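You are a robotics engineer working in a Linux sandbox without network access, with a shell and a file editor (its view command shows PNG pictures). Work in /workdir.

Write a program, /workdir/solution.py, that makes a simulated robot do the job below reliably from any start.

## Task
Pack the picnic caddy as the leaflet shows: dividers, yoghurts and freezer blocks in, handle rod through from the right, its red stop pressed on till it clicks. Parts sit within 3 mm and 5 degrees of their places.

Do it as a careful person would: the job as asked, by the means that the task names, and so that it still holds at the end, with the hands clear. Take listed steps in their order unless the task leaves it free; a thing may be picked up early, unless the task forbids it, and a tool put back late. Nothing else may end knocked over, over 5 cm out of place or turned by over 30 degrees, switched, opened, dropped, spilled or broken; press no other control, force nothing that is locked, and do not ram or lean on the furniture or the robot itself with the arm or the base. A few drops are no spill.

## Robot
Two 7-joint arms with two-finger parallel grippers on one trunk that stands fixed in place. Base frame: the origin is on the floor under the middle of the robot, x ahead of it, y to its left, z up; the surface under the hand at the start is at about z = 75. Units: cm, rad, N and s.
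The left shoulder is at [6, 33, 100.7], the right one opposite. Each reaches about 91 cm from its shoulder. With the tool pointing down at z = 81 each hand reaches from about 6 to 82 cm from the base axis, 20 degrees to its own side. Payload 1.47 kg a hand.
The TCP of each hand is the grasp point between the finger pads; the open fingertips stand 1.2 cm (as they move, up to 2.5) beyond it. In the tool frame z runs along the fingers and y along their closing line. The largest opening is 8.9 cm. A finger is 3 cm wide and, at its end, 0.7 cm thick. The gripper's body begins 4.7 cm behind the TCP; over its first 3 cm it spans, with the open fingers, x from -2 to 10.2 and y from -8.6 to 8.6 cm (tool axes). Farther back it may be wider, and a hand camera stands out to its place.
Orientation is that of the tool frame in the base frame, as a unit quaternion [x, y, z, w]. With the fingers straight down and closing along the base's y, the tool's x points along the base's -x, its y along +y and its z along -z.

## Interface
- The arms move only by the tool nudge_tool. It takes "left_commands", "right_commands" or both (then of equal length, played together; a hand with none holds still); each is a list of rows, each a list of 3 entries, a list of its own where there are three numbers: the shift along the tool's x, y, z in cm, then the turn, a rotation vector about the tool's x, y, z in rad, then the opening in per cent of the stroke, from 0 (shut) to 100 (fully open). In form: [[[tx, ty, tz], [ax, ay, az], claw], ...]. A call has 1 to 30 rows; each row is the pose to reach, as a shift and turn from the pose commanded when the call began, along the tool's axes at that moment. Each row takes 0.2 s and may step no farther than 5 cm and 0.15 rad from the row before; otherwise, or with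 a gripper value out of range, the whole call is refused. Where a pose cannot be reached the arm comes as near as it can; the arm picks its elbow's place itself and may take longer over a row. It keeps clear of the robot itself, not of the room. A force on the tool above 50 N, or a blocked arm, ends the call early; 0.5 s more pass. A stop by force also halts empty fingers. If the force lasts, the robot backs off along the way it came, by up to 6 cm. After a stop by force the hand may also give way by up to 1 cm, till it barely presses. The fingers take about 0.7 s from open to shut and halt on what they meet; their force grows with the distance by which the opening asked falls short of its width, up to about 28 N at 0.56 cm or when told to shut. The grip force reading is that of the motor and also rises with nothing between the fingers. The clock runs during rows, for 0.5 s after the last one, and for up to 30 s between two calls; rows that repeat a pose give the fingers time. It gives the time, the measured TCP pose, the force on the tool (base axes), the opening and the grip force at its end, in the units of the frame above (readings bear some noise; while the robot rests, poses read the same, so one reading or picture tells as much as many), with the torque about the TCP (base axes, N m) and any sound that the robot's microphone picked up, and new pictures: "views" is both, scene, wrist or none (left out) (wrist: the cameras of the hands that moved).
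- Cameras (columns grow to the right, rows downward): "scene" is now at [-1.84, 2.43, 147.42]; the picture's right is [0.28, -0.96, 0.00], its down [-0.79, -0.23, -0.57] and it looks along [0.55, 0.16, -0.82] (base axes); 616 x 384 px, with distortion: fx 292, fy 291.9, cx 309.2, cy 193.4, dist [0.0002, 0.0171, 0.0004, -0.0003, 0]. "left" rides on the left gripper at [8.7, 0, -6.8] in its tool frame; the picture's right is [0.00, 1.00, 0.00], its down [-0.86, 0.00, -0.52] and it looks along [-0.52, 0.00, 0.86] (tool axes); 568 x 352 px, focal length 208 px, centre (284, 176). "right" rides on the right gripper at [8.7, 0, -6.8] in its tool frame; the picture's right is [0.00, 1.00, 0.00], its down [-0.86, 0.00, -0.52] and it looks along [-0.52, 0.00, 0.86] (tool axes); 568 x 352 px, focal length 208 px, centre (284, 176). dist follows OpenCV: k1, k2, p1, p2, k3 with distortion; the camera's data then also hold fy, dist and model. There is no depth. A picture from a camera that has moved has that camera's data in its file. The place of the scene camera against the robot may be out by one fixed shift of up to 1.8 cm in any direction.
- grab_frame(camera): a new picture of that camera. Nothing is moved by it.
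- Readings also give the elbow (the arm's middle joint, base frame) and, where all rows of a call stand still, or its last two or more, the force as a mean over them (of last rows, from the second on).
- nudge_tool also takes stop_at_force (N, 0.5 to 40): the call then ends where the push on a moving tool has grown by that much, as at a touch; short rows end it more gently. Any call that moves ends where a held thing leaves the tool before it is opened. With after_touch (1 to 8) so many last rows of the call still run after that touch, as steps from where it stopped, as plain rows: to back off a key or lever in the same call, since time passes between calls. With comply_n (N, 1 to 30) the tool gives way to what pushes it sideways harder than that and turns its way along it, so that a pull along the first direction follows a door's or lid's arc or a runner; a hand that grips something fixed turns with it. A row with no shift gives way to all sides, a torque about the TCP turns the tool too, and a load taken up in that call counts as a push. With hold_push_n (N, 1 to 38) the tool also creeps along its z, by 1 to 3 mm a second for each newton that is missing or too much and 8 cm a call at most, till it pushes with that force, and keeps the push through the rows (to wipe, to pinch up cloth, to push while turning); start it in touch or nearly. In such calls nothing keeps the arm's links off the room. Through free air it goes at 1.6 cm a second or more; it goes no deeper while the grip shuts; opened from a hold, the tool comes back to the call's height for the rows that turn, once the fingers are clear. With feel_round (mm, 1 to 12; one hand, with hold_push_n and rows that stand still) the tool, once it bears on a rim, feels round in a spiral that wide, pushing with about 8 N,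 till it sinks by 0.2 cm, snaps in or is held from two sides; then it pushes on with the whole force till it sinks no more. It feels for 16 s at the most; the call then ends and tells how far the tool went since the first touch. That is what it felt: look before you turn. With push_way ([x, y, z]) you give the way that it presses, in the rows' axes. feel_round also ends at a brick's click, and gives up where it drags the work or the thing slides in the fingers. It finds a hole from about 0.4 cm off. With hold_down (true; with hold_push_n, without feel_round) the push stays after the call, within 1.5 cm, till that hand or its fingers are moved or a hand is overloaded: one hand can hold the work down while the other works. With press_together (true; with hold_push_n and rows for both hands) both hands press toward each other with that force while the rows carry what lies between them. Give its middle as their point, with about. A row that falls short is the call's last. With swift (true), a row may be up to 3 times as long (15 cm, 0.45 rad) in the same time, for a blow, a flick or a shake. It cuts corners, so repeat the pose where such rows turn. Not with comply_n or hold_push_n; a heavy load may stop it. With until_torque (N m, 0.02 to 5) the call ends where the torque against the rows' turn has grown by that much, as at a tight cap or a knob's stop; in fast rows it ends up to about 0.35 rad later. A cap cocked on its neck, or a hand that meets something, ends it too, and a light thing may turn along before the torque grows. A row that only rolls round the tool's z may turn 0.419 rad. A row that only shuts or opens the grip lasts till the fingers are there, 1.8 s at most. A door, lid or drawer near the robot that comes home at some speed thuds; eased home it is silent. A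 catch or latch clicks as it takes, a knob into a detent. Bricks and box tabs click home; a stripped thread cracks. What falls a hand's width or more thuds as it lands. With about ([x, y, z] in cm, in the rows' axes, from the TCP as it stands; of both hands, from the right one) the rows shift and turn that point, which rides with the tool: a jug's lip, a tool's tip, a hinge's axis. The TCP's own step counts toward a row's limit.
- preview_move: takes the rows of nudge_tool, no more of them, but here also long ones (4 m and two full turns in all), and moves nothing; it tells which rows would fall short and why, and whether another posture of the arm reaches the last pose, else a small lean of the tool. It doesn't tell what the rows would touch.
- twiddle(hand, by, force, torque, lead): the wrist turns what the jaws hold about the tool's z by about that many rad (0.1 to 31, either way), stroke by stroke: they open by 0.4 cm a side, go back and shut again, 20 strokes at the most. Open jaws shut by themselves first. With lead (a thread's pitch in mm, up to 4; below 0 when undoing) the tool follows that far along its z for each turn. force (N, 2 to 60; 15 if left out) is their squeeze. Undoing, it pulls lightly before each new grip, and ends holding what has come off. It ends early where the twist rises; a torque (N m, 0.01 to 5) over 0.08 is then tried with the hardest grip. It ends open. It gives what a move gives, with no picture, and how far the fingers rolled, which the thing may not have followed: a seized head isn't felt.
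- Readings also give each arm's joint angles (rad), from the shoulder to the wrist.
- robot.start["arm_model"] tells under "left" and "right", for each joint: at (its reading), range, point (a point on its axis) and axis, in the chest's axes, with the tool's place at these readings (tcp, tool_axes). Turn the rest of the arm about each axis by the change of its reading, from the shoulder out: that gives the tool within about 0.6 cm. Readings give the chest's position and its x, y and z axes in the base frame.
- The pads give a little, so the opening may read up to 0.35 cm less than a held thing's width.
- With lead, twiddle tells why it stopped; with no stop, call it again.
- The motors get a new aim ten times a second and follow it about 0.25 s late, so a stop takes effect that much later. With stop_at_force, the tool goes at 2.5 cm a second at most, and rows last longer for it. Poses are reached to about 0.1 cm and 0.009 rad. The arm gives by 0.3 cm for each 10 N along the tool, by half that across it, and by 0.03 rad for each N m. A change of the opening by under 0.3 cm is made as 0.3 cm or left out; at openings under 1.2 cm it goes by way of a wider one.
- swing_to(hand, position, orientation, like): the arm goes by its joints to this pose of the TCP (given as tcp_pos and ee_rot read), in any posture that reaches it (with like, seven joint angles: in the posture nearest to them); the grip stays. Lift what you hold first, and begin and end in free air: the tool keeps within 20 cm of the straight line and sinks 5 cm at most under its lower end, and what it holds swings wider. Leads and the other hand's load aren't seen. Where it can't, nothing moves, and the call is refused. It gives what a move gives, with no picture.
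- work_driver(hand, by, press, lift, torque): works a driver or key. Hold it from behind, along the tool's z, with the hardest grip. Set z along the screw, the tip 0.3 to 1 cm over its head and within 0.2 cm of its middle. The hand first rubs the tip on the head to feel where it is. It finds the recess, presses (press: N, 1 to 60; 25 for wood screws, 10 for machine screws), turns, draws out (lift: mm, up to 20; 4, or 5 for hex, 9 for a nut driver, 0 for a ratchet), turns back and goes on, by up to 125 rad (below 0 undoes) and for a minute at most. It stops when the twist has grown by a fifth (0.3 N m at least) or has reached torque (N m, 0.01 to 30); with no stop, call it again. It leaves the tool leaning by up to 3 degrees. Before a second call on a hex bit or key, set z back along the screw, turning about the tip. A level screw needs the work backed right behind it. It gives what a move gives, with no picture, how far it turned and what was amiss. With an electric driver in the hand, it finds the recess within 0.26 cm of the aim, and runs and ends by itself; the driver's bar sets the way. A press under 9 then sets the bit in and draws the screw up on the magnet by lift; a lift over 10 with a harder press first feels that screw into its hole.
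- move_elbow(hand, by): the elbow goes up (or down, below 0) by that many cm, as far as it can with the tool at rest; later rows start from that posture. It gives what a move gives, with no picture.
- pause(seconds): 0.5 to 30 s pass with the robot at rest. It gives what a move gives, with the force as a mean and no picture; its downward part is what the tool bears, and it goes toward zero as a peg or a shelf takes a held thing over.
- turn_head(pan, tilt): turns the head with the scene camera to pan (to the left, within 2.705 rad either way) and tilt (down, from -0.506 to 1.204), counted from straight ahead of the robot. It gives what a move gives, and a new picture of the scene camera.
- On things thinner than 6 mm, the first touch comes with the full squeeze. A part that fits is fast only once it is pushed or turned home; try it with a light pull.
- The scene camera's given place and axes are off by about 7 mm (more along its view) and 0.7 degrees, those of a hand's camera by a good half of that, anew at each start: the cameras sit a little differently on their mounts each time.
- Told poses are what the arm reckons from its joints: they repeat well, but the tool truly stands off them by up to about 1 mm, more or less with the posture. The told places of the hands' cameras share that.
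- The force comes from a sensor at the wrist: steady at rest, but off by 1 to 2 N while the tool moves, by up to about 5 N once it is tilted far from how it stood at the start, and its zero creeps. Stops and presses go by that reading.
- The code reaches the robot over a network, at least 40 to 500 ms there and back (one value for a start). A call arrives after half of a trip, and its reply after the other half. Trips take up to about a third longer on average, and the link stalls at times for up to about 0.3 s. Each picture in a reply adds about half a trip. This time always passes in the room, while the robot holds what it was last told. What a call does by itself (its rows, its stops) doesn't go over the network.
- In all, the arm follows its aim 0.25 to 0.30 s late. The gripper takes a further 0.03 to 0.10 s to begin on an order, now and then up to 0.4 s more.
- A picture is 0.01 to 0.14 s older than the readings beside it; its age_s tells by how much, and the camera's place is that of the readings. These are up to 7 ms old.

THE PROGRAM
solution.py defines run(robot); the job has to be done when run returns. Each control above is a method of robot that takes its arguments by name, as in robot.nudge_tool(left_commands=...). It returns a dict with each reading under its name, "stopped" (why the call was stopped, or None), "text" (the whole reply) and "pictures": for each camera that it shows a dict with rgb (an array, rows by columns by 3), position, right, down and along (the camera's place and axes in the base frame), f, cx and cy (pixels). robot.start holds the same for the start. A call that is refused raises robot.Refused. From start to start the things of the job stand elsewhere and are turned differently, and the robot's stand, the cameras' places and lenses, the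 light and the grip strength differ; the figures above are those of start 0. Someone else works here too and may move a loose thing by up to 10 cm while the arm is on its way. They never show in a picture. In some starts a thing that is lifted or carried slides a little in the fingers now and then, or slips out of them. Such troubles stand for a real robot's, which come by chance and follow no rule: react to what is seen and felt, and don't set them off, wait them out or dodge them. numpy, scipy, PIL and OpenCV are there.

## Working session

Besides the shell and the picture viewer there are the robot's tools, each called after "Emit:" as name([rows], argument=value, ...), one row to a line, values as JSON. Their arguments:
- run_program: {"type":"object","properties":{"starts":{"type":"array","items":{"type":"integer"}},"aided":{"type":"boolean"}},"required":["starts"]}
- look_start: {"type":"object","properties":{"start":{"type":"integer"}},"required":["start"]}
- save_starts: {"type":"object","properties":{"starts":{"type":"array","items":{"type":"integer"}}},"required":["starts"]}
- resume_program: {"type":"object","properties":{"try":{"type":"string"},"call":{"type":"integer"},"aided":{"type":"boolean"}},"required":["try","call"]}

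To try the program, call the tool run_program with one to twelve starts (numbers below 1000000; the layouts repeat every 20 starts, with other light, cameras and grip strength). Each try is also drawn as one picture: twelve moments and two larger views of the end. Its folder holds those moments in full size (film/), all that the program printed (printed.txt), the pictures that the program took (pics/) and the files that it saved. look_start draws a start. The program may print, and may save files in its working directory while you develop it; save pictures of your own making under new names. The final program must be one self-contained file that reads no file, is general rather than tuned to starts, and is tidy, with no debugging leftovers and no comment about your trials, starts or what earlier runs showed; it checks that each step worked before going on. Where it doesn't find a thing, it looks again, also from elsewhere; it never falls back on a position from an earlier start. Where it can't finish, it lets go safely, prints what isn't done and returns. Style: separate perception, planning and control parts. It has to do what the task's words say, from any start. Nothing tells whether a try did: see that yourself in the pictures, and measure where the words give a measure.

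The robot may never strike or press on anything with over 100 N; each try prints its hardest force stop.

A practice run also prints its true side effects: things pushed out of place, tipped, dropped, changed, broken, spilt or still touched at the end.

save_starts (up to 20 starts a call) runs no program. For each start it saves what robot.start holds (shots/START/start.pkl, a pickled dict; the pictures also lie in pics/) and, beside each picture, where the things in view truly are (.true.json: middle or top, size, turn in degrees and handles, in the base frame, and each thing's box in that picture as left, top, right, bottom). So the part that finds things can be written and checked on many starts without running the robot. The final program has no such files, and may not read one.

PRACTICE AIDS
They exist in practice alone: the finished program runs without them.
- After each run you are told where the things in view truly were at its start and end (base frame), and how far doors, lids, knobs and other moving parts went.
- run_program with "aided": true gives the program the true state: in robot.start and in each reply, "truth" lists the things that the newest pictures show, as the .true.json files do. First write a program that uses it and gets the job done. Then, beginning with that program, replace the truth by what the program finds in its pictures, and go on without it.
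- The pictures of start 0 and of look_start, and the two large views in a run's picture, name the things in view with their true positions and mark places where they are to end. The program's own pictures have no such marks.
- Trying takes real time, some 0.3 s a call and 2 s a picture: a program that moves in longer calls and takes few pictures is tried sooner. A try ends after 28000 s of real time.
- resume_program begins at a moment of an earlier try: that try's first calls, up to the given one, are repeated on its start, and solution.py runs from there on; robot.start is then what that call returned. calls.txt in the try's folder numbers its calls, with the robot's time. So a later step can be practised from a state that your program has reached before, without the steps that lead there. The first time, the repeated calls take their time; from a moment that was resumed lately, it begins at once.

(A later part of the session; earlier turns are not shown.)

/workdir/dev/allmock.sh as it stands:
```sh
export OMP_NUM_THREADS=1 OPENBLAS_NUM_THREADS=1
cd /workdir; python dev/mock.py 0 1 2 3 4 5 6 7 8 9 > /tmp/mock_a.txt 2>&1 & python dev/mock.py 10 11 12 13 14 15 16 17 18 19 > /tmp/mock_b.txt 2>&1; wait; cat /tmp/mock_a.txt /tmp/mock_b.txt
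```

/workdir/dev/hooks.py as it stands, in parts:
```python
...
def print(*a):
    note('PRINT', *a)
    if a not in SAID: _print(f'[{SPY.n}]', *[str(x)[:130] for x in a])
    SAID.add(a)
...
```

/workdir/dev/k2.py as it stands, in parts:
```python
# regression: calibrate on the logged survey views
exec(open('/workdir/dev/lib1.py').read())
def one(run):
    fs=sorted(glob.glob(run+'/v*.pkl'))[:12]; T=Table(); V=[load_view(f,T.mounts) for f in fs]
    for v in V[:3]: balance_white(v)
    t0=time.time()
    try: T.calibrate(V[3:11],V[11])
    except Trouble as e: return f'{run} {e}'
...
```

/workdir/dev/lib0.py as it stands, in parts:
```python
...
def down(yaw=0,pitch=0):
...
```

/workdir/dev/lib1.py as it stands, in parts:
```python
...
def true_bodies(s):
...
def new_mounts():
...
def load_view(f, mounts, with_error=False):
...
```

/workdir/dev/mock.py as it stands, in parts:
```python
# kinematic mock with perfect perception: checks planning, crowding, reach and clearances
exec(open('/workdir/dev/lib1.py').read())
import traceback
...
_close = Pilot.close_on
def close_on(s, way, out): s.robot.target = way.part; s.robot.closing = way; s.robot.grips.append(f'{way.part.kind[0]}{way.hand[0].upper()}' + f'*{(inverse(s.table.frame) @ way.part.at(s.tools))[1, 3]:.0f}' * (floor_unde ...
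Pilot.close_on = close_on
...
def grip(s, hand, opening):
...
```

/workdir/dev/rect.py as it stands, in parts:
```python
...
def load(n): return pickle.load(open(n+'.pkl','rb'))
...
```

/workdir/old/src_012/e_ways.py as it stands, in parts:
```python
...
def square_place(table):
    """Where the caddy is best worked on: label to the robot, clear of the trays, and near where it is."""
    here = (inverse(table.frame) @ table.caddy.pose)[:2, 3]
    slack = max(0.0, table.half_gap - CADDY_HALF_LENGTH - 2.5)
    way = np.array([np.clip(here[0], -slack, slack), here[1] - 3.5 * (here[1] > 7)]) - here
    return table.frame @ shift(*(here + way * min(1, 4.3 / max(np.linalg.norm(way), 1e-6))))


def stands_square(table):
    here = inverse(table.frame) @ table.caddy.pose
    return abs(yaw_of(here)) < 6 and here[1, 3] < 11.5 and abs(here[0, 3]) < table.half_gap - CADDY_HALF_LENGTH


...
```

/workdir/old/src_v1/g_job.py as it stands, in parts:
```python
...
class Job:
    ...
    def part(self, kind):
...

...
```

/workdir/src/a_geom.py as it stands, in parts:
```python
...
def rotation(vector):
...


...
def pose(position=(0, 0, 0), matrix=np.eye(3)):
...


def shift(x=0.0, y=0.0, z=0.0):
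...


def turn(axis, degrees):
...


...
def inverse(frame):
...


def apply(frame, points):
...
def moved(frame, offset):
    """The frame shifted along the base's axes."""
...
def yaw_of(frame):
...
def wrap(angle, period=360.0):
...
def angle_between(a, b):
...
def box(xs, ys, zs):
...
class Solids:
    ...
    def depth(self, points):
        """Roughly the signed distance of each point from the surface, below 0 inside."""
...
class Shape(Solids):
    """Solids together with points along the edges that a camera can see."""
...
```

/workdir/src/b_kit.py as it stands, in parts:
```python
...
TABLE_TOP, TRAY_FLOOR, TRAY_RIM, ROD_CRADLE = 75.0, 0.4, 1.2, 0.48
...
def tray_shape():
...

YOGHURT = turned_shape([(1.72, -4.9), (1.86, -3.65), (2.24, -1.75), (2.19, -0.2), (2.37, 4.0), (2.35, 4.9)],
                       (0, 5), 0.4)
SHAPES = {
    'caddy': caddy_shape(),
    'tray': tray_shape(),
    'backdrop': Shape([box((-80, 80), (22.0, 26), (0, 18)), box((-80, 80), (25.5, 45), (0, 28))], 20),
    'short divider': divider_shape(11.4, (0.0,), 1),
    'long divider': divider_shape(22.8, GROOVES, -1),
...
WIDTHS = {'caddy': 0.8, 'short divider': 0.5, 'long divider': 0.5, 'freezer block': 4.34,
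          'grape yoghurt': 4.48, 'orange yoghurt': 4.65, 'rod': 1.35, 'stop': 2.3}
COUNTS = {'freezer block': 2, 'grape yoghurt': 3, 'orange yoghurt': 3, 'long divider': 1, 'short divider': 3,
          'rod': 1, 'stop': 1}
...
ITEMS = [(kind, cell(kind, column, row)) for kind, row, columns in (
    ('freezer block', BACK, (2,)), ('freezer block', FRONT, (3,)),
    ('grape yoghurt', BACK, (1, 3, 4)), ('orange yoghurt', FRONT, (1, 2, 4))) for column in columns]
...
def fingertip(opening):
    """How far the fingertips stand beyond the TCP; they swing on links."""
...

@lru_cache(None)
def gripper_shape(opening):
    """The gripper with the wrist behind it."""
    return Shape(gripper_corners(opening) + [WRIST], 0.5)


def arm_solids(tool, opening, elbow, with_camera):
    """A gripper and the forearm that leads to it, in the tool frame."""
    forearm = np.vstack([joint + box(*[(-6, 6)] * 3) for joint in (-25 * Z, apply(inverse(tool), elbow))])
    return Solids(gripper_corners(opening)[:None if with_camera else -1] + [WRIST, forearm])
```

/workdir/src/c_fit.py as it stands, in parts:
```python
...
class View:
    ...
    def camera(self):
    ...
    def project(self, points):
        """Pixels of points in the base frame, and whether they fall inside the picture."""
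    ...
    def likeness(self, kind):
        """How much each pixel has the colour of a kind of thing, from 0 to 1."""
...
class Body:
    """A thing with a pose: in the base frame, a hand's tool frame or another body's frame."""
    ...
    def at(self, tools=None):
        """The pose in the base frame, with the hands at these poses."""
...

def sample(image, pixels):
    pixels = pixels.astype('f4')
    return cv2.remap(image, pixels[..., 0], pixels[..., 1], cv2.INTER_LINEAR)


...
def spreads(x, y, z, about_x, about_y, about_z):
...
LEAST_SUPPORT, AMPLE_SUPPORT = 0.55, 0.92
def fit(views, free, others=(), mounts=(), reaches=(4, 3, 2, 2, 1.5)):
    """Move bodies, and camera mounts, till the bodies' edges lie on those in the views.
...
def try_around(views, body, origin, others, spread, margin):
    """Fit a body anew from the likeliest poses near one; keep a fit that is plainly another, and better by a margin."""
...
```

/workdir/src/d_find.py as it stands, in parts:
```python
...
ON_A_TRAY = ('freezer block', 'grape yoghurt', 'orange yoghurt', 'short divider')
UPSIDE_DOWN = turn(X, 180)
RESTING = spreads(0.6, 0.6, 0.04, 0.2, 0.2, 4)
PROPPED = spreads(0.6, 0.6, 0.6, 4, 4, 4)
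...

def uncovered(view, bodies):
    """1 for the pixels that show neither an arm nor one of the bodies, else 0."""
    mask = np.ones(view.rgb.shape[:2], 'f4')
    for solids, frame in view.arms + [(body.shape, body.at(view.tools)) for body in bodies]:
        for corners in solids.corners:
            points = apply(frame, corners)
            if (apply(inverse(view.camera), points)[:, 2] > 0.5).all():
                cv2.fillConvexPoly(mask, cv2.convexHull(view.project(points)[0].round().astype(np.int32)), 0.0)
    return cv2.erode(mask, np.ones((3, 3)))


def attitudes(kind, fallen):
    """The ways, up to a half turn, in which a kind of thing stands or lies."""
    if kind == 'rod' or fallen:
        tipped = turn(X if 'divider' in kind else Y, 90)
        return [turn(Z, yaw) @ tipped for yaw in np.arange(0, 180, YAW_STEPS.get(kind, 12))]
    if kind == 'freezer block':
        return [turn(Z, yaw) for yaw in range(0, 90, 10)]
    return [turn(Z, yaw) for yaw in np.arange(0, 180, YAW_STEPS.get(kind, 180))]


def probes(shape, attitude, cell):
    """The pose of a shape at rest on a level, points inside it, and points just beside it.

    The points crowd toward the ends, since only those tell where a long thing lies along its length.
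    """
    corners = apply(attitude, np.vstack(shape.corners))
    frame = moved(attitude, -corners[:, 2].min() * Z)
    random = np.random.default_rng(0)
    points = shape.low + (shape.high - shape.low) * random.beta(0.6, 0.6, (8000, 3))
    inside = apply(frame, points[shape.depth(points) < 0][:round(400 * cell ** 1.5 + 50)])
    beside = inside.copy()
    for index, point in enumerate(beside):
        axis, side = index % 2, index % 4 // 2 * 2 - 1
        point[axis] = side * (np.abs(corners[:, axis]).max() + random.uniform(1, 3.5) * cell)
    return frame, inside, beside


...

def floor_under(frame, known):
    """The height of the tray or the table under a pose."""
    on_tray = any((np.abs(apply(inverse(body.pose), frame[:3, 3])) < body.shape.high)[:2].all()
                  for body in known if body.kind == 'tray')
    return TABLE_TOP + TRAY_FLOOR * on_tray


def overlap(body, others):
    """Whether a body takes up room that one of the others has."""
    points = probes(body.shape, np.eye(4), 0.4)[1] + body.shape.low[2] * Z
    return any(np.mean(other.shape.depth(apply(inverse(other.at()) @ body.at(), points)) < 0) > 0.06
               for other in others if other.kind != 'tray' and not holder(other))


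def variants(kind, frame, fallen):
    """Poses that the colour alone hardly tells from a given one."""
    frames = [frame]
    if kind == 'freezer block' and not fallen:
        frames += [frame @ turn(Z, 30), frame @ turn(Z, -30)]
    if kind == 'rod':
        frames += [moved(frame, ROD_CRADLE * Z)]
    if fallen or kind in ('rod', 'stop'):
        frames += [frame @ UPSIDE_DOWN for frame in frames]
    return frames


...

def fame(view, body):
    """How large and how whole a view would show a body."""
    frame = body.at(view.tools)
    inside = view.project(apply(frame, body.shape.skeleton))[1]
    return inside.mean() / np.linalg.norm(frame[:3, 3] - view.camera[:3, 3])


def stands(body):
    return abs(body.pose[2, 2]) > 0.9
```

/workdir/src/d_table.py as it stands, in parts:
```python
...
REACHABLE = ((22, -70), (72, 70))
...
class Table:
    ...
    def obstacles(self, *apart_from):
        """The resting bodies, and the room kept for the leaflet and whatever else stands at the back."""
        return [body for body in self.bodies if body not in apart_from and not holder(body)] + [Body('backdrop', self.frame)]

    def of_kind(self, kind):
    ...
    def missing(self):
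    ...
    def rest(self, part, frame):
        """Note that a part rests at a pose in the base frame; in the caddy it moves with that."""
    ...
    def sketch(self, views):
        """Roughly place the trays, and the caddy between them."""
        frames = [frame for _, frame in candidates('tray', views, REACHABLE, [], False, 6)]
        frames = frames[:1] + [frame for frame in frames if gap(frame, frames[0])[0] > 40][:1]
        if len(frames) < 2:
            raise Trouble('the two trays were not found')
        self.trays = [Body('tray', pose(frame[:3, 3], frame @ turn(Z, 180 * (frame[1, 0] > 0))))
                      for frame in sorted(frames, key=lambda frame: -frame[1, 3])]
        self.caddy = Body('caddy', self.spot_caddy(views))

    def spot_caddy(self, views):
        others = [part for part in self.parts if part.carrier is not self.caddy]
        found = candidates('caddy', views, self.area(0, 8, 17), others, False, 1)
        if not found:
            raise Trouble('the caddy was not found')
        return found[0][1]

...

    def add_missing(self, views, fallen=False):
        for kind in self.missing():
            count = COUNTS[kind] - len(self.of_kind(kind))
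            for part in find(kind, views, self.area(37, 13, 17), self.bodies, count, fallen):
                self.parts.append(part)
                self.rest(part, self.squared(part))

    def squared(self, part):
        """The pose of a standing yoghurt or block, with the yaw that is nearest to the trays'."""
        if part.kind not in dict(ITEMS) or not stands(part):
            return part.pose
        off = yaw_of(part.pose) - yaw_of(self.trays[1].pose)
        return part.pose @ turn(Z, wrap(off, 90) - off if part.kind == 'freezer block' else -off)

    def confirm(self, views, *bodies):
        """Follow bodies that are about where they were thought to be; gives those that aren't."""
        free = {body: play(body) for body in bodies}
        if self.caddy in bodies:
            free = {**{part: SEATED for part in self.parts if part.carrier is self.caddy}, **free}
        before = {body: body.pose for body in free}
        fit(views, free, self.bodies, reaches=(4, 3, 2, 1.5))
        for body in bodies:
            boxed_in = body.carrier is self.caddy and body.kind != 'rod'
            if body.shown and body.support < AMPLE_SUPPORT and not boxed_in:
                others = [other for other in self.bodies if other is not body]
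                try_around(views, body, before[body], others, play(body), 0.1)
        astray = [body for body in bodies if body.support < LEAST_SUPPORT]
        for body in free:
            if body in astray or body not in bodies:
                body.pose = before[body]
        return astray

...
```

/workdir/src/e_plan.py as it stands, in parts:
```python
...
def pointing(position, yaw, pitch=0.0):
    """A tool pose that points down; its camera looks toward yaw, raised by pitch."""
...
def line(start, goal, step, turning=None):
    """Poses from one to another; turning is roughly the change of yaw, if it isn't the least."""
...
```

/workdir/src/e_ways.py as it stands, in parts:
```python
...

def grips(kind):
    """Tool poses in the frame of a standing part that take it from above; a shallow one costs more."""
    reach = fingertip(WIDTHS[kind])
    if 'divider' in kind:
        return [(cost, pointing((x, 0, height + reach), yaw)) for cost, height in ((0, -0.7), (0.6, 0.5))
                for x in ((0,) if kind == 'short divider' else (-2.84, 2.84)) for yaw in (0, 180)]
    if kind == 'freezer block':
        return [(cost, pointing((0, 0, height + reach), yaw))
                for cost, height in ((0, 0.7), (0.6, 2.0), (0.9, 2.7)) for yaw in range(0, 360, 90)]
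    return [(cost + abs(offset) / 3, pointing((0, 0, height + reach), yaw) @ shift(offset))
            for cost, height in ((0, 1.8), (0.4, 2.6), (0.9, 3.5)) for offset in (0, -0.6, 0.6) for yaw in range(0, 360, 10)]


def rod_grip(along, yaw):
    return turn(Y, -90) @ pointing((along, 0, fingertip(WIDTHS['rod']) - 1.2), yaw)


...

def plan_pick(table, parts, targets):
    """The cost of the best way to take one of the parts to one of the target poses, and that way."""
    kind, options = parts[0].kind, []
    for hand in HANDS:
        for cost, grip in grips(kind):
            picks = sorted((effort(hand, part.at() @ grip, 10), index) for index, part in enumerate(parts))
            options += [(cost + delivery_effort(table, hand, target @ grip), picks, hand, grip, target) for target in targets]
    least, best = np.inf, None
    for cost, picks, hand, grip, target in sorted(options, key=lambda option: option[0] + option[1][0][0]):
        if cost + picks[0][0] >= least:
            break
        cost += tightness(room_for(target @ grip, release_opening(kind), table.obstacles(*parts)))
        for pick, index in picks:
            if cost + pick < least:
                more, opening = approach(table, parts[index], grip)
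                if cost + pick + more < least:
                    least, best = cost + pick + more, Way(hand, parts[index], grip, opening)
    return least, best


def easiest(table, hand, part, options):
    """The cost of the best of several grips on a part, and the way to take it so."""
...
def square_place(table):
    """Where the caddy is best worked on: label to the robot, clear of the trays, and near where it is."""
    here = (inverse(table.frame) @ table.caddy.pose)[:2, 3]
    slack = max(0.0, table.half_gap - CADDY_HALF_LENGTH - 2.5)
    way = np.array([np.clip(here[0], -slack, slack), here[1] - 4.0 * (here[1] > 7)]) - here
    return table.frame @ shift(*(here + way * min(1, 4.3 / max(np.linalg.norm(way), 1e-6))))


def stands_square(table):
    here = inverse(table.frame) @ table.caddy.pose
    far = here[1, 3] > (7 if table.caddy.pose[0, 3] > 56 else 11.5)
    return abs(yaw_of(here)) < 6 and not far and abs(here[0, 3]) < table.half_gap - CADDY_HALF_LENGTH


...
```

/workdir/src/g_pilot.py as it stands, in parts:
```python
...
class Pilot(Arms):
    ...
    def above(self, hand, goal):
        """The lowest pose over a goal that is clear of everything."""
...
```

```bash
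cd /workdir && python - <<'E'
p='src/e_ways.py'; s=open(p).read()
s=s.replace('''    far = here[1, 3] > (7 if table.caddy.pose[0, 3] > 56 else 11.5)
    return abs(yaw_of(here)) < 6 and not far and''','''    return abs(yaw_of(here)) < 6 and here[1, 3] < 11.5 and''')
s=s.replace("here[1] - 4.0 * (here[1] > 7)","here[1] - 3.5 * (here[1] > 7)")
old=s[s.index("def grips(kind)"):s.index("def rod_grip")]
new='''def grips(kind, pitches=(0,)):
    """Tool poses in the frame of a standing part that take it from above.

    Each has a cost, which is higher where it is shallow, off the middle or slanted.
    """
    if 'divider' in kind:
        depths, offsets, yaws = ((0, -0.7), (0.6, 0.5)), (0,) if 'short' in kind else (-2.84, 2.84), (0, 180)
    elif kind == 'freezer block':
        depths, offsets, yaws = ((0, 1.0), (0.6, 2.0), (0.9, 2.7)), (0,), range(0, 360, 90)
    else:
        depths, offsets, yaws = ((0, 1.8), (0.4, 2.6), (0.9, 3.5)), (0, -0.6, 0.6), range(0, 360, 10)
    back = shift(z=1 - fingertip(WIDTHS[kind]))
    return [(cost + abs(pitch) / 30 + abs(offset) / 3 * ('yoghurt' in kind),
             turn(Z, yaw) @ pointing((offset, 0, height + 1), 0, pitch) @ back)
            for pitch, (cost, height), offset, yaw in product(pitches, depths, offsets, yaws)]


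'''
s=s.replace(old,new)
s=s.replace('''def plan_pick(table, parts, targets):''','''def plan_pick(table, parts, targets, pitches=(0,)):''').replace("for cost, grip in grips(kind):\n            picks","for cost, grip in grips(kind, pitches):\n            picks")
s=s.replace('''    return least, best


def easiest''','''    if least > 1.6 and pitches == (0,):
        return min((least, best), plan_pick(table, parts, targets, (-12, 12, -24, 24)), key=lambda option: option[0])
    return least, best


def easiest''')
open(p,'w').write(s)
p='dev/mock.py'; s=open(p).read()
s=s.replace("{way.hand[0].upper()}'","{way.hand[0].upper()}' + (f'/{angle_between(way.grip[:3, 2], -Z):.0f}' if way.part.kind in dict(ITEMS) and way.grip[2, 2] > -.99 else '')")
open(p,'w').write(s)
E
export OMP_NUM_THREADS=1 OPENBLAS_NUM_THREADS=1; python dev/mock.py 2 4 7 > /tmp/mock_a.txt 2>&1 & python dev/mock.py 15 18 11 > /tmp/mock_b.txt 2>&1; wait; cat /tmp/mock_a.txt /tmp/mock_b.txt | cut -c1-220
```

```text
2 calls 264 [] gap 1.38 oghurt, -strain -1.27 oghurt, room -0.05 top on, 44 sL sL sL lL fR/24 fR gL gR/12 gR oL oL/12 oR rL rR*3 rL*7 sL
4 calls 278 [] gap 0.78 ivider, -strain -0.79 oghurt, room -0.05 top on, 43 cL*5 sL sL sL lL fL/12 fR/12 gL gL gL/24 oL oL oL rL rR*1 rL*5 sL
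7 calls 269 [] gap 1.01 ivider, -strain -1.03 oghurt, room -0.05 top on, 32 sL sL sL lL fR/24 fR gL gL/12 gR oL oL oR rL rR*6 rL*10 sL
15 calls 267 [] gap 1.23 he rod, -strain -1.26 he kit, room -0.05 top on, 45 sL sL sL lL fR/24 fR gL gR/12 gR oL oL oR rL rR*1 rL*5 sL
18 calls 282 [] gap 1.66 ivider, -strain -1.26 he kit, room -0.05 top on, 27 cL*7 sL sL sL lL fL/12 fR gL gL gR oL oL oR rL rR*-0 rL*4 sL
11 calls 277 [] gap 1.91  block, -strain -1.28 he kit, room -0.05 top on, 26 cL*9 sL sL sL lL fL fL gL gL gL oL oL oL rL rR*1 rL*5 sL
```

```bash
cd /workdir && cat > dev/k3.py <<'E'
exec(open('/workdir/dev/lib1.py').read())
run='020_start28'; ims=[]
B=true_bodies(8); tray=B[0].pose
cands=[]
for f in sorted(glob.glob(f'/workdir/runs/{run}/v0[1-4]*.pkl')):
    d=pickle.load(open(f,'rb'))
    if d['cam']!='left' or int(f[-8:-4])<130: continue
    v=load_view(f,new_mounts(),True); fa=fame(v,B[0]); cands.append((fa,f))
for fa,f in sorted(cands)[::-1][:2]:
    v=load_view(f,new_mounts(),True); print(f,apply(inverse(tray),v.camera[:3,3]))
    for z in (0.4,1.6):
        xs,ys=np.arange(-16,16,1/22),np.arange(11,-11,-1/22)
        P=apply(tray,np.stack(np.meshgrid(xs,ys,[z]),-1)[:,:,0]); px,ins=v.project(P)
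        im=np.clip(sample(v.rgb,px)[...,::-1]*1.7,0,255).astype('u1')*ins[...,None]; im=np.ascontiguousarray(im)
        for x in range(-15,16,5): cv2.line(im,(int((x+16)*22),0),(int((x+16)*22),484),(0,255,255),1); cv2.putText(im,str(x),(int((x+16)*22),12),0,.4,(0,0,255))
        for y in range(-10,11,5): cv2.line(im,(0,int((11-y)*22)),(704,int((11-y)*22)),(0,255,255),1); cv2.putText(im,str(y),(0,int((11-y)*22)),0,.4,(0,0,255))
        ims.append(im)
cv2.imwrite('m0.png',np.vstack([np.hstack(ims[:2]),np.hstack(ims[2:])]))
for b in B[2:]:
    if 'div' in b.kind or b.kind in('rod','stop'): print(b.kind,(inverse(tray)@b.pose)[:3,3])
E
python dev/k3.py
```

```text
/workdir/runs/020_start28/v0383.pkl [ 7.24 -1.82 17.85]
/workdir/runs/020_start28/v0319.pkl [-12.96  -6.73  13.54]
short divider [-7.4  3.2  2.8]
short divider [7.4 3.2 2.8]
short divider [-7.4 -1.8  2.8]
long divider [0.  8.  2.8]
rod [ 0.  -7.2  2. ]
stop [ 7.4 -2.2  1.3]
```

View /workdir/m0.png

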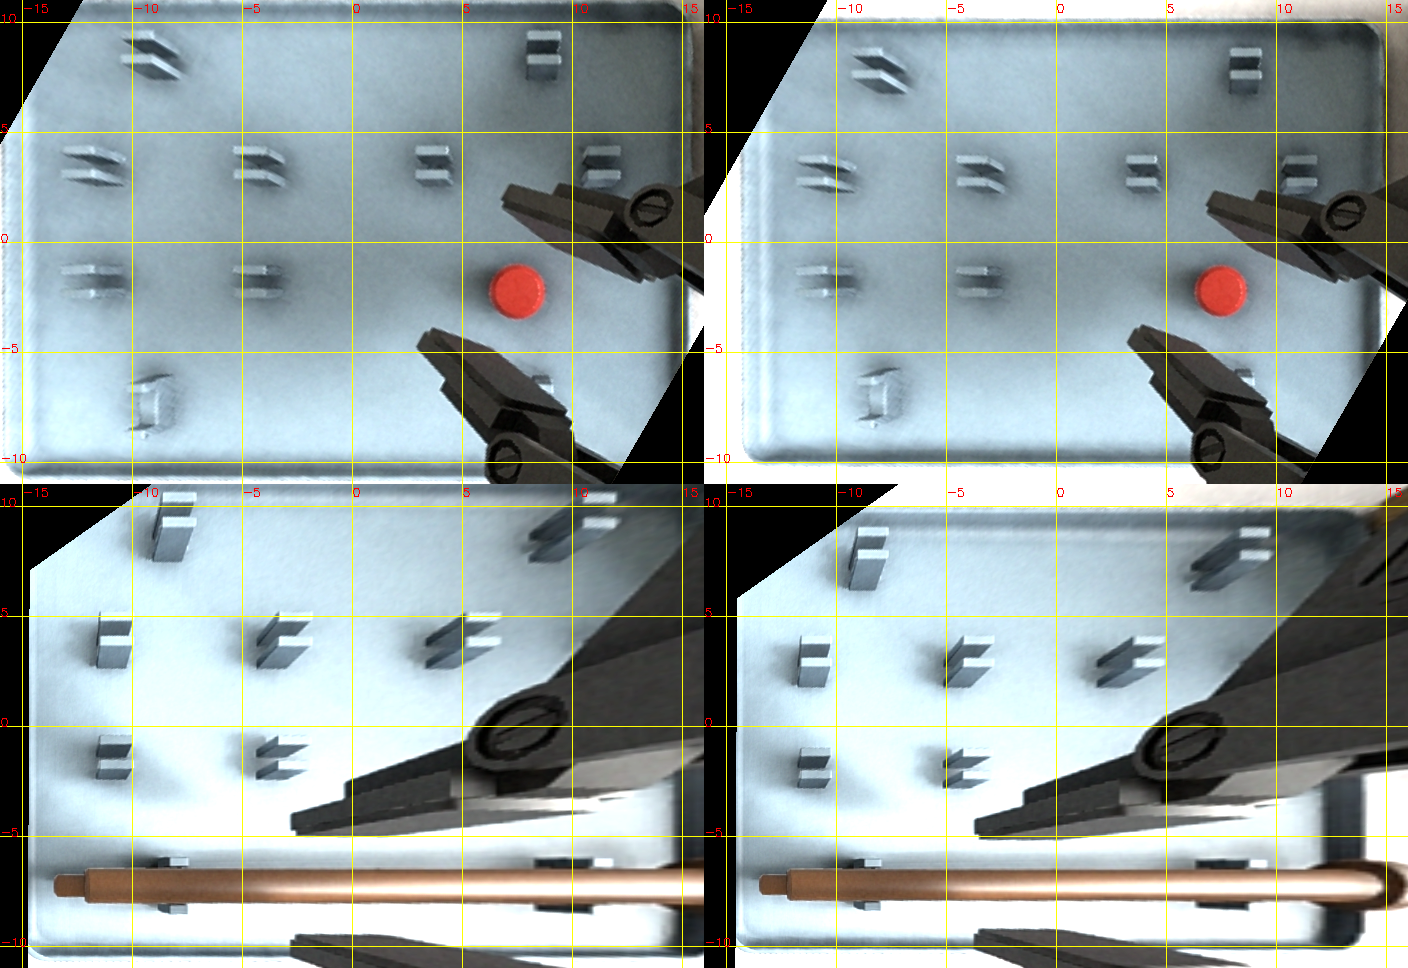

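```bash
cd /workdir && cp -r src old/src_020 && python - <<'E'
p='src/b_kit.py'; s=open(p).read()
s=s.replace('''YOGHURT = turned''','''def clips_shape():
    """What holds the dividers and the rod on the left tray."""
    clips = [(x, 3.2, 0.65) for x in (-11.1, -3.7, 3.7, 11.1)] + [(x, -1.8, 0.65) for x in (-11.1, -3.7)]
    clips += [(x, y, half) for x in (-8.4, 8.4) for y, half in ((8.0, 0.65), (-7.2, 1.15))]
    return Shape([box((x - 0.7, x + 0.7), (y - half, y + half), (0, 2.0)) for x, y, half in clips], 0.7)


YOGHURT = turned''')
s=s.replace("    'tray': tray_shape(),\n","    'tray': tray_shape(),\n    'clips': clips_shape(),\n")
open(p,'w').write(s)

p='src/d_find.py'; s=open(p).read()
old=s[s.index("def uncovered"):s.index("def attitudes")]
new='''def free_range(view, kind, known):
    """For each pixel, how far it sees before a known body; 0 on the arms, and on bodies with the kind's colour."""
    ranges, eye = np.full(view.rgb.shape[:2], 500, 'f4'), view.camera[:3, 3]
    things = [(*arm, True) for arm in view.arms]
    things += [(body.shape, body.at(view.tools), body.kind == kind) for body in known if body.kind != 'tray']
    for solids, frame, masked in things:
        own = np.full_like(ranges, 500)
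        pieces = [apply(frame, corners) for corners in solids.corners]
        for reach, points in sorted(((np.linalg.norm(p - eye, axis=1).max(), p) for p in pieces), key=lambda p: -p[0]):
            if (apply(inverse(view.camera), points)[:, 2] > 0.5).all():
                cv2.fillConvexPoly(own, cv2.convexHull(view.project(points)[0].round().astype(np.int32)), reach)
        covered = own < 500
        if masked or view.likeness(kind)[covered].sum() > 0.12 * covered.sum():
            own[covered] = 0
        ranges = np.minimum(ranges, own)
    for cover in ON_A_TRAY if kind == 'tray' else ():
        ranges[view.likeness(cover) > 0.5] = 0
    return cv2.erode(ranges, np.ones((3, 3)))


class Evidence:
    """How much the views speak for a kind of thing at points in space; 0.2 where they don't see."""

    def __init__(self, kind, views, known):
        self.kind = kind
        self.layers = [(view, np.dstack([view.likeness(kind), free_range(view, kind, known)])) for view in views]

    def __call__(self, points):
        like, seen = 0.005, 0.025
        for view, image in self.layers:
            pixels, inside = view.project(points)
            colour, free = np.moveaxis(sample(image, pixels, cv2.INTER_NEAREST), -1, 0)
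            distance = np.linalg.norm(points - view.camera[:3, 3], axis=-1)
            weight = inside * (distance < free) * (30 / distance) ** 2
            like, seen = like + weight * colour, seen + weight
        return like / seen


'''
s=s.replace(old,new)
old=s[s.index("def probes"):s.index("def floor_under")]
new='''@lru_cache(None)
def filling(shape, count):
    """Points inside a shape. They crowd toward its ends, which alone tell where it lies along its length."""
    points = shape.low + (shape.high - shape.low) * np.random.default_rng(0).beta(0.6, 0.6, (8000, 3))
    return points[shape.depth(points) < 0][:count]


def probes(shape, attitude, cell):
    """The pose of a shape at rest on a level, points inside it, and points just beside it."""
    corners = apply(attitude, np.vstack(shape.corners))
    frame = moved(attitude, -corners[:, 2].min() * Z)
    inside = apply(frame, filling(shape, round(400 * cell ** 1.5 + 50)))
    beside, random = inside.copy(), np.random.default_rng(0)
    for index, point in enumerate(beside):
        axis, side = index % 2, index % 4 // 2 * 2 - 1
        point[axis] = side * (np.abs(corners[:, axis]).max() + random.uniform(1, 3.5) * cell)
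    return frame, inside, beside


def candidates(evidence, area, count, fallen=False, floor=TABLE_TOP):
    """The likeliest poses, with their scores, at rest on a floor within an area that is given by its corners."""
    kind = evidence.kind
    shape, cell = SHAPES[kind], 0.8 if kind in ('tray', 'caddy') else 0.4
    rim = int(np.linalg.norm(np.maximum(-shape.low, shape.high)[:2 if kind == 'tray' else 3]) / cell) + 8
    xs, ys = (np.arange(low - rim * cell, high + rim * cell, cell) for low, high in zip(*area))
    grid = np.stack(np.meshgrid(xs, ys, [floor], indexing='ij'), -1)[:, :, 0]

    @lru_cache(None)
    def level(height):
        return evidence(grid + (TRAY_FLOOR + height * cell) * Z)

    def mean_at(points):
        return sum(level(k)[rim + i:len(xs) - rim + i, rim + j:len(ys) - rim + j]
                   for i, j, k in np.round(points / cell).astype(int)) / len(points)

    turns = attitudes(kind, fallen)
    frame, inside, beside = probes(shape, turns[0], cell)
    spins = [attitude @ inverse(turns[0]) for attitude in turns]
    scores = np.array([mean_at(apply(spin, inside)) - 0.7 * mean_at(apply(spin, beside)) for spin in spins])
    best = scores.max(0)
    peaks = np.argwhere((best >= cv2.dilate(best, np.ones((7, 7)))) & (best > max(0.15, 0.4 * best.max())))
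    peaks = sorted(peaks, key=lambda peak: -best[tuple(peak)])[:count]
    return [(float(best[i, j]), moved(spins[scores[:, i, j].argmax()] @ frame, grid[rim + i, rim + j]))
            for i, j in peaks]


def leaning(evidence, frame):
    """The score and the pose, near a given one and at any slant, that has a shape most in its colour."""
    random, points = np.random.default_rng(0), filling(SHAPES[evidence.kind], 120) @ frame[:3, :3].T
    mean, spread = np.zeros(6), np.diag(spreads(1.2, 1.2, 1.5, 20, 20, 12) ** 2)
    for _ in range(20):
        draws = random.multivariate_normal(mean, spread, 200)
        placed = points @ Rotation.from_rotvec(-draws[:, 3:]).as_matrix() + (frame[:3, 3] + draws[:, :3])[:, None]
        scores = (evidence(placed) * (placed[..., 2] > TABLE_TOP)).mean(1) - 0.03 * (draws[:, 3:] ** 2).sum(1)
        best = draws[np.argsort(-scores)[:30]]
        mean, spread = best.mean(0), 0.6 * np.cov(best.T) + 0.4 * spread
    return float(scores.max()), pose(frame[:3, 3] + mean[:3], rotation(mean[3:]) @ frame[:3, :3])


'''
s=s.replace(old,new)
s=s.replace("points = probes(body.shape, np.eye(4), 0.4)[1] + body.shape.low[2] * Z\n    return any(np.mean(other.shape.depth(apply(inverse(other.at()) @ body.at(), points)) < 0)","points = apply(body.at(), filling(body.shape, 150))\n    return any(np.mean(other.shape.depth(apply(inverse(other.at()), points)) < 0)")
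old=s[s.index("def variants"):s.index("def fame")]
new='''def variants(kind, frame):
    """Poses that the colour alone hardly tells from a given one."""
    frames = [frame]
    if kind == 'freezer block':
        frames += [frame @ turn(Z, 30), frame @ turn(Z, -30)]
    if kind == 'rod':
        frames += [moved(frame, ROD_CRADLE * Z)]
    if kind in ('rod', 'stop') or frame[2, 2] < 0.7:
        frames += [frame @ UPSIDE_DOWN for frame in frames]
    return frames


def merit(body):
    return body.support + 0.5 * body.tint - 0.05 * (body.pose[2, 2] < -0.9)


def best_fit(kind, frame, views, known, spread):
    """The body that fits the views best, of those at about a pose."""
    bodies = [Body(kind, variant) for variant in variants(kind, frame)]
    near = sorted(views, key=lambda view: -fame(view, bodies[0]))[:4]
    for body in bodies:
        fit(near, {body: spread}, known, reaches=(8, 5, 3, 2))
        if 0.4 < body.support < AMPLE_SUPPORT and (kind == 'rod' or 'divider' in kind):
            try_around(near, body, body.pose, known, spread, 0.0)
        if not stands(body):
            fit(near, {body: PROPPED}, known)
    return max(bodies, key=merit)


def choose(bodies, known, count, least):
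    """The best of some fitted bodies that are clearly seen, and clear of each other."""
    found = []
    for body in sorted(bodies, key=merit, reverse=True):
        if merit(body) > least and len(found) < count and not overlap(body, known + found):
            found.append(body)
    return found


def grounded(frame, known):
    """A pose that was found at the table's level, raised onto the tray if it lies over one."""
    return moved(frame, (floor_under(frame, known) - TABLE_TOP) * Z)


def find(kind, views, area, known, count):
    """Up to count further bodies of a kind that rest in the usual way within an area."""
    seeds = candidates(Evidence(kind, views, known), area, count + 2)
    return choose([best_fit(kind, grounded(frame, known), views, known, RESTING) for _, frame in seeds], known, count, 1.0)


def find_fallen(kind, views, floors, known, count):
    """Up to count further bodies of a kind that lie or lean anyhow; floors pairs areas with their heights."""
    evidence = Evidence(kind, views, known)
    seeds = [(score, grounded(frame, known)) for (area, floor), fallen in product(floors, (False, True))
             for score, frame in candidates(evidence, area, count + 1, fallen, floor)]
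    frames = [frame for _, frame in sorted(seeds, key=lambda seed: -seed[0])[:count + 3]]
    leans = sorted((leaning(evidence, frame) for frame in frames), key=lambda lean: -lean[0])
    frames = frames[:count + 1] + [frame for _, frame in leans[:count + 1]]
    return choose([best_fit(kind, frame, views, known, PROPPED) for frame in frames], known, count, 0.9)


'''
s=s.replace(old,new)
s=s.replace('''def stands(body):
    return abs(body.pose[2, 2]) > 0.9
''','''def stands(body):
    return abs(body.pose[2, 2]) > 0.97
''')
open(p,'w').write(s)

p='src/c_fit.py'; s=open(p).read()
s=s.replace("def sample(image, pixels):","def sample(image, pixels, method=cv2.INTER_LINEAR):").replace("pixels[..., 1], cv2.INTER_LINEAR)","pixels[..., 1], method)")
open(p,'w').write(s)

p='src/d_table.py'; s=open(p).read()
s=s.replace("candidates('tray', views, REACHABLE, [], False, 6)","candidates(Evidence('tray', views, []), REACHABLE, 6)")
s=s.replace("candidates('caddy', views, self.area(0, 8, 17), others, False, 1)","candidates(Evidence('caddy', views, others), self.area(0, 8, 17), 1)")
s=s.replace("+ [Body('backdrop', self.frame)]","+ fixtures").replace('''        return [body for body in self.bodies if body not in apart_from''','''        fixtures = [Body('backdrop', self.frame), Body('clips', self.trays[0].pose)]
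        return [body for body in self.bodies if body not in apart_from''')
old=s[s.index("    def add_missing"):s.index("    def confirm")]
new='''    def add_missing(self, views, fallen=False):
        """Find parts that are missing: those that rest in the usual way, or else those that have fallen."""
        area = self.area(37, 13, 17)
        corners = apply(self.caddy.pose, self.caddy.shape.skeleton)[:, :2]
        floors = [(area, TABLE_TOP)] + [((corners.min(0), corners.max(0)), TABLE_TOP + level) for level in (5.1, 10.1)]
        for kind in self.missing():
            count = COUNTS[kind] - len(self.of_kind(kind))
            for part in (find_fallen(kind, views, floors, self.bodies, count) if fallen
                         else find(kind, views, area, self.bodies, count)):
                self.parts.append(part)
                self.rest(part, self.squared(part))

    def squared(self, part):
        """A part's pose with a set spin: for a standing yoghurt or block nearest to the trays', for the rod x down."""
        if part.kind == 'rod':
            return part.pose @ turn(Z, np.degrees(np.arctan2(-part.pose[2, 1], -part.pose[2, 0])))
        if part.kind not in dict(ITEMS) or not stands(part):
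            return part.pose
        off = yaw_of(part.pose) - yaw_of(self.trays[1].pose)
        return part.pose @ turn(Z, wrap(off, 90) - off if part.kind == 'freezer block' else -off)

'''
s=s.replace(old,new); open(p,'w').write(s)
E
OMP_NUM_THREADS=1 OPENBLAS_NUM_THREADS=1 python dev/k2.py 017_start14 018_start14 019_start4 019_start0 020 2>&1 | tail -12 | cut -c1-200
```

```text
017_start14 [] worst 0.40 short divider | rod [-0.09 -0.02 -0.01] s1.00 t0.94 dir [ 1.    0.03 -0.  ] | min s 0.76 t 0.83 31s
018_start14 [] worst 0.15 stop | rod [-0.1  -0.04  0.  ] s0.99 t0.95 dir [ 1.    0.03 -0.  ] | min s 0.73 t 0.82 31s
019_start0 ['short divider'] worst 4.89 short divider | rod [0.04 0.09 0.08] s0.95 t0.88 dir [1.   0.02 0.  ] | min s 0.33 t 0.85 35s
019_start4 [] worst 0.18 short divider | rod [ 0.09  0.01 -0.09] s0.96 t0.37 dir [ 1.    0.01 -0.  ] | min s 0.71 t 0.37 34s
020_start27 ['freezer block'] worst 0.13 short divider | rod [ 0.07  0.06 -0.05] s0.90 t0.79 dir [1.   0.02 0.  ] | min s 0.68 t 0.79 36s
020_start28 [] worst 0.12 grape yoghurt | rod [-0.01 -0.01 -0.07] s0.99 t0.87 dir [ 1.    0.02 -0.  ] | min s 0.49 t 0.85 31s
020_start29 ['short divider'] worst 3.09 short divider | rod [ 0.    0.1  -0.01] s0.97 t0.93 dir [1.   0.01 0.  ] | min s 0.55 t 0.73 27s
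020_start30 ['freezer block'] worst 0.10 caddy | rod [-0.06 -0.01  0.05] s0.98 t0.88 dir [1.   0.03 0.  ] | min s 0.57 t 0.80 31s
020_start31 [] worst 0.19 short divider | rod [-0.07  0.03  0.01] s0.96 t0.24 dir [1.   0.03 0.  ] | min s 0.85 t 0.24 25s
020_start32 ['freezer block'] worst 0.13 short divider | rod [ 0.07  0.06 -0.06] s0.97 t0.87 dir [1.   0.01 0.  ] | min s 0.76 t 0.82 26s
```

```bash
cd /workdir; ls; wc -l src/*; ls dev old runs | head -120
```

```text
dev
m0.png
m1.png
m2.png
old
pics
runs
shots
solution.py
src
start0
summ.py
   200 src/a_geom.py
   150 src/b_kit.py
   336 src/c_fit.py
   217 src/d_find.py
   189 src/d_table.py
   186 src/e_plan.py
   160 src/e_ways.py
   109 src/f_arms.py
   159 src/g_pilot.py
   382 src/h_job.py
  2088 total
dev:
allmock.sh
ba.py
build.py
c1.py
c10.py
c2.py
c3.py
c4.py
c5.py
c6.py
c7.py
c8.py
c9.py
colours.pkl
feat.pkl
he_left14.npy
he_right14.npy
hooks.py
jumps.py
k1.py
k2.py
k3.py
lib0.py
lib1.py
m1.py
m14.pkl
m2.py
m3.py
m4.py
m5.py
m6.py
meas.py
mock.py
mont.py
p1.py
p2.py
p3.py
p4.py
q1.py
r1.py
r2.py
r3.py
reach.py
reach2.py
rect.py
s1.py
t1.py
t2.py
t3.py
t4.py
t5.py
w1.py

old:
g_job_draft.py
hooks_v1.py
src_012
src_020
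src_v1

runs:
002_start14
003_start14
004_start14
005_start14
006_start16
007_start14
008_start14
009_start14
010_start14
011_start0
011_start10
011_start11
011_start13
011_start15
011_start16
011_start18
011_start19
011_start2
011_start4
011_start6
011_start7
012_start0
012_start14
012_start2
012_start5
013_start14
014_start0
015_start0
016_start14
017_start0
017_start1
017_start14
017_start2
017_start3
017_start5
018_start1
018_start14
019_start0
019_start2
019_start3
019_start4
019_start5
019_start6
020_start27
020_start28
020_start29
020_start30
020_start31
020_start32
```

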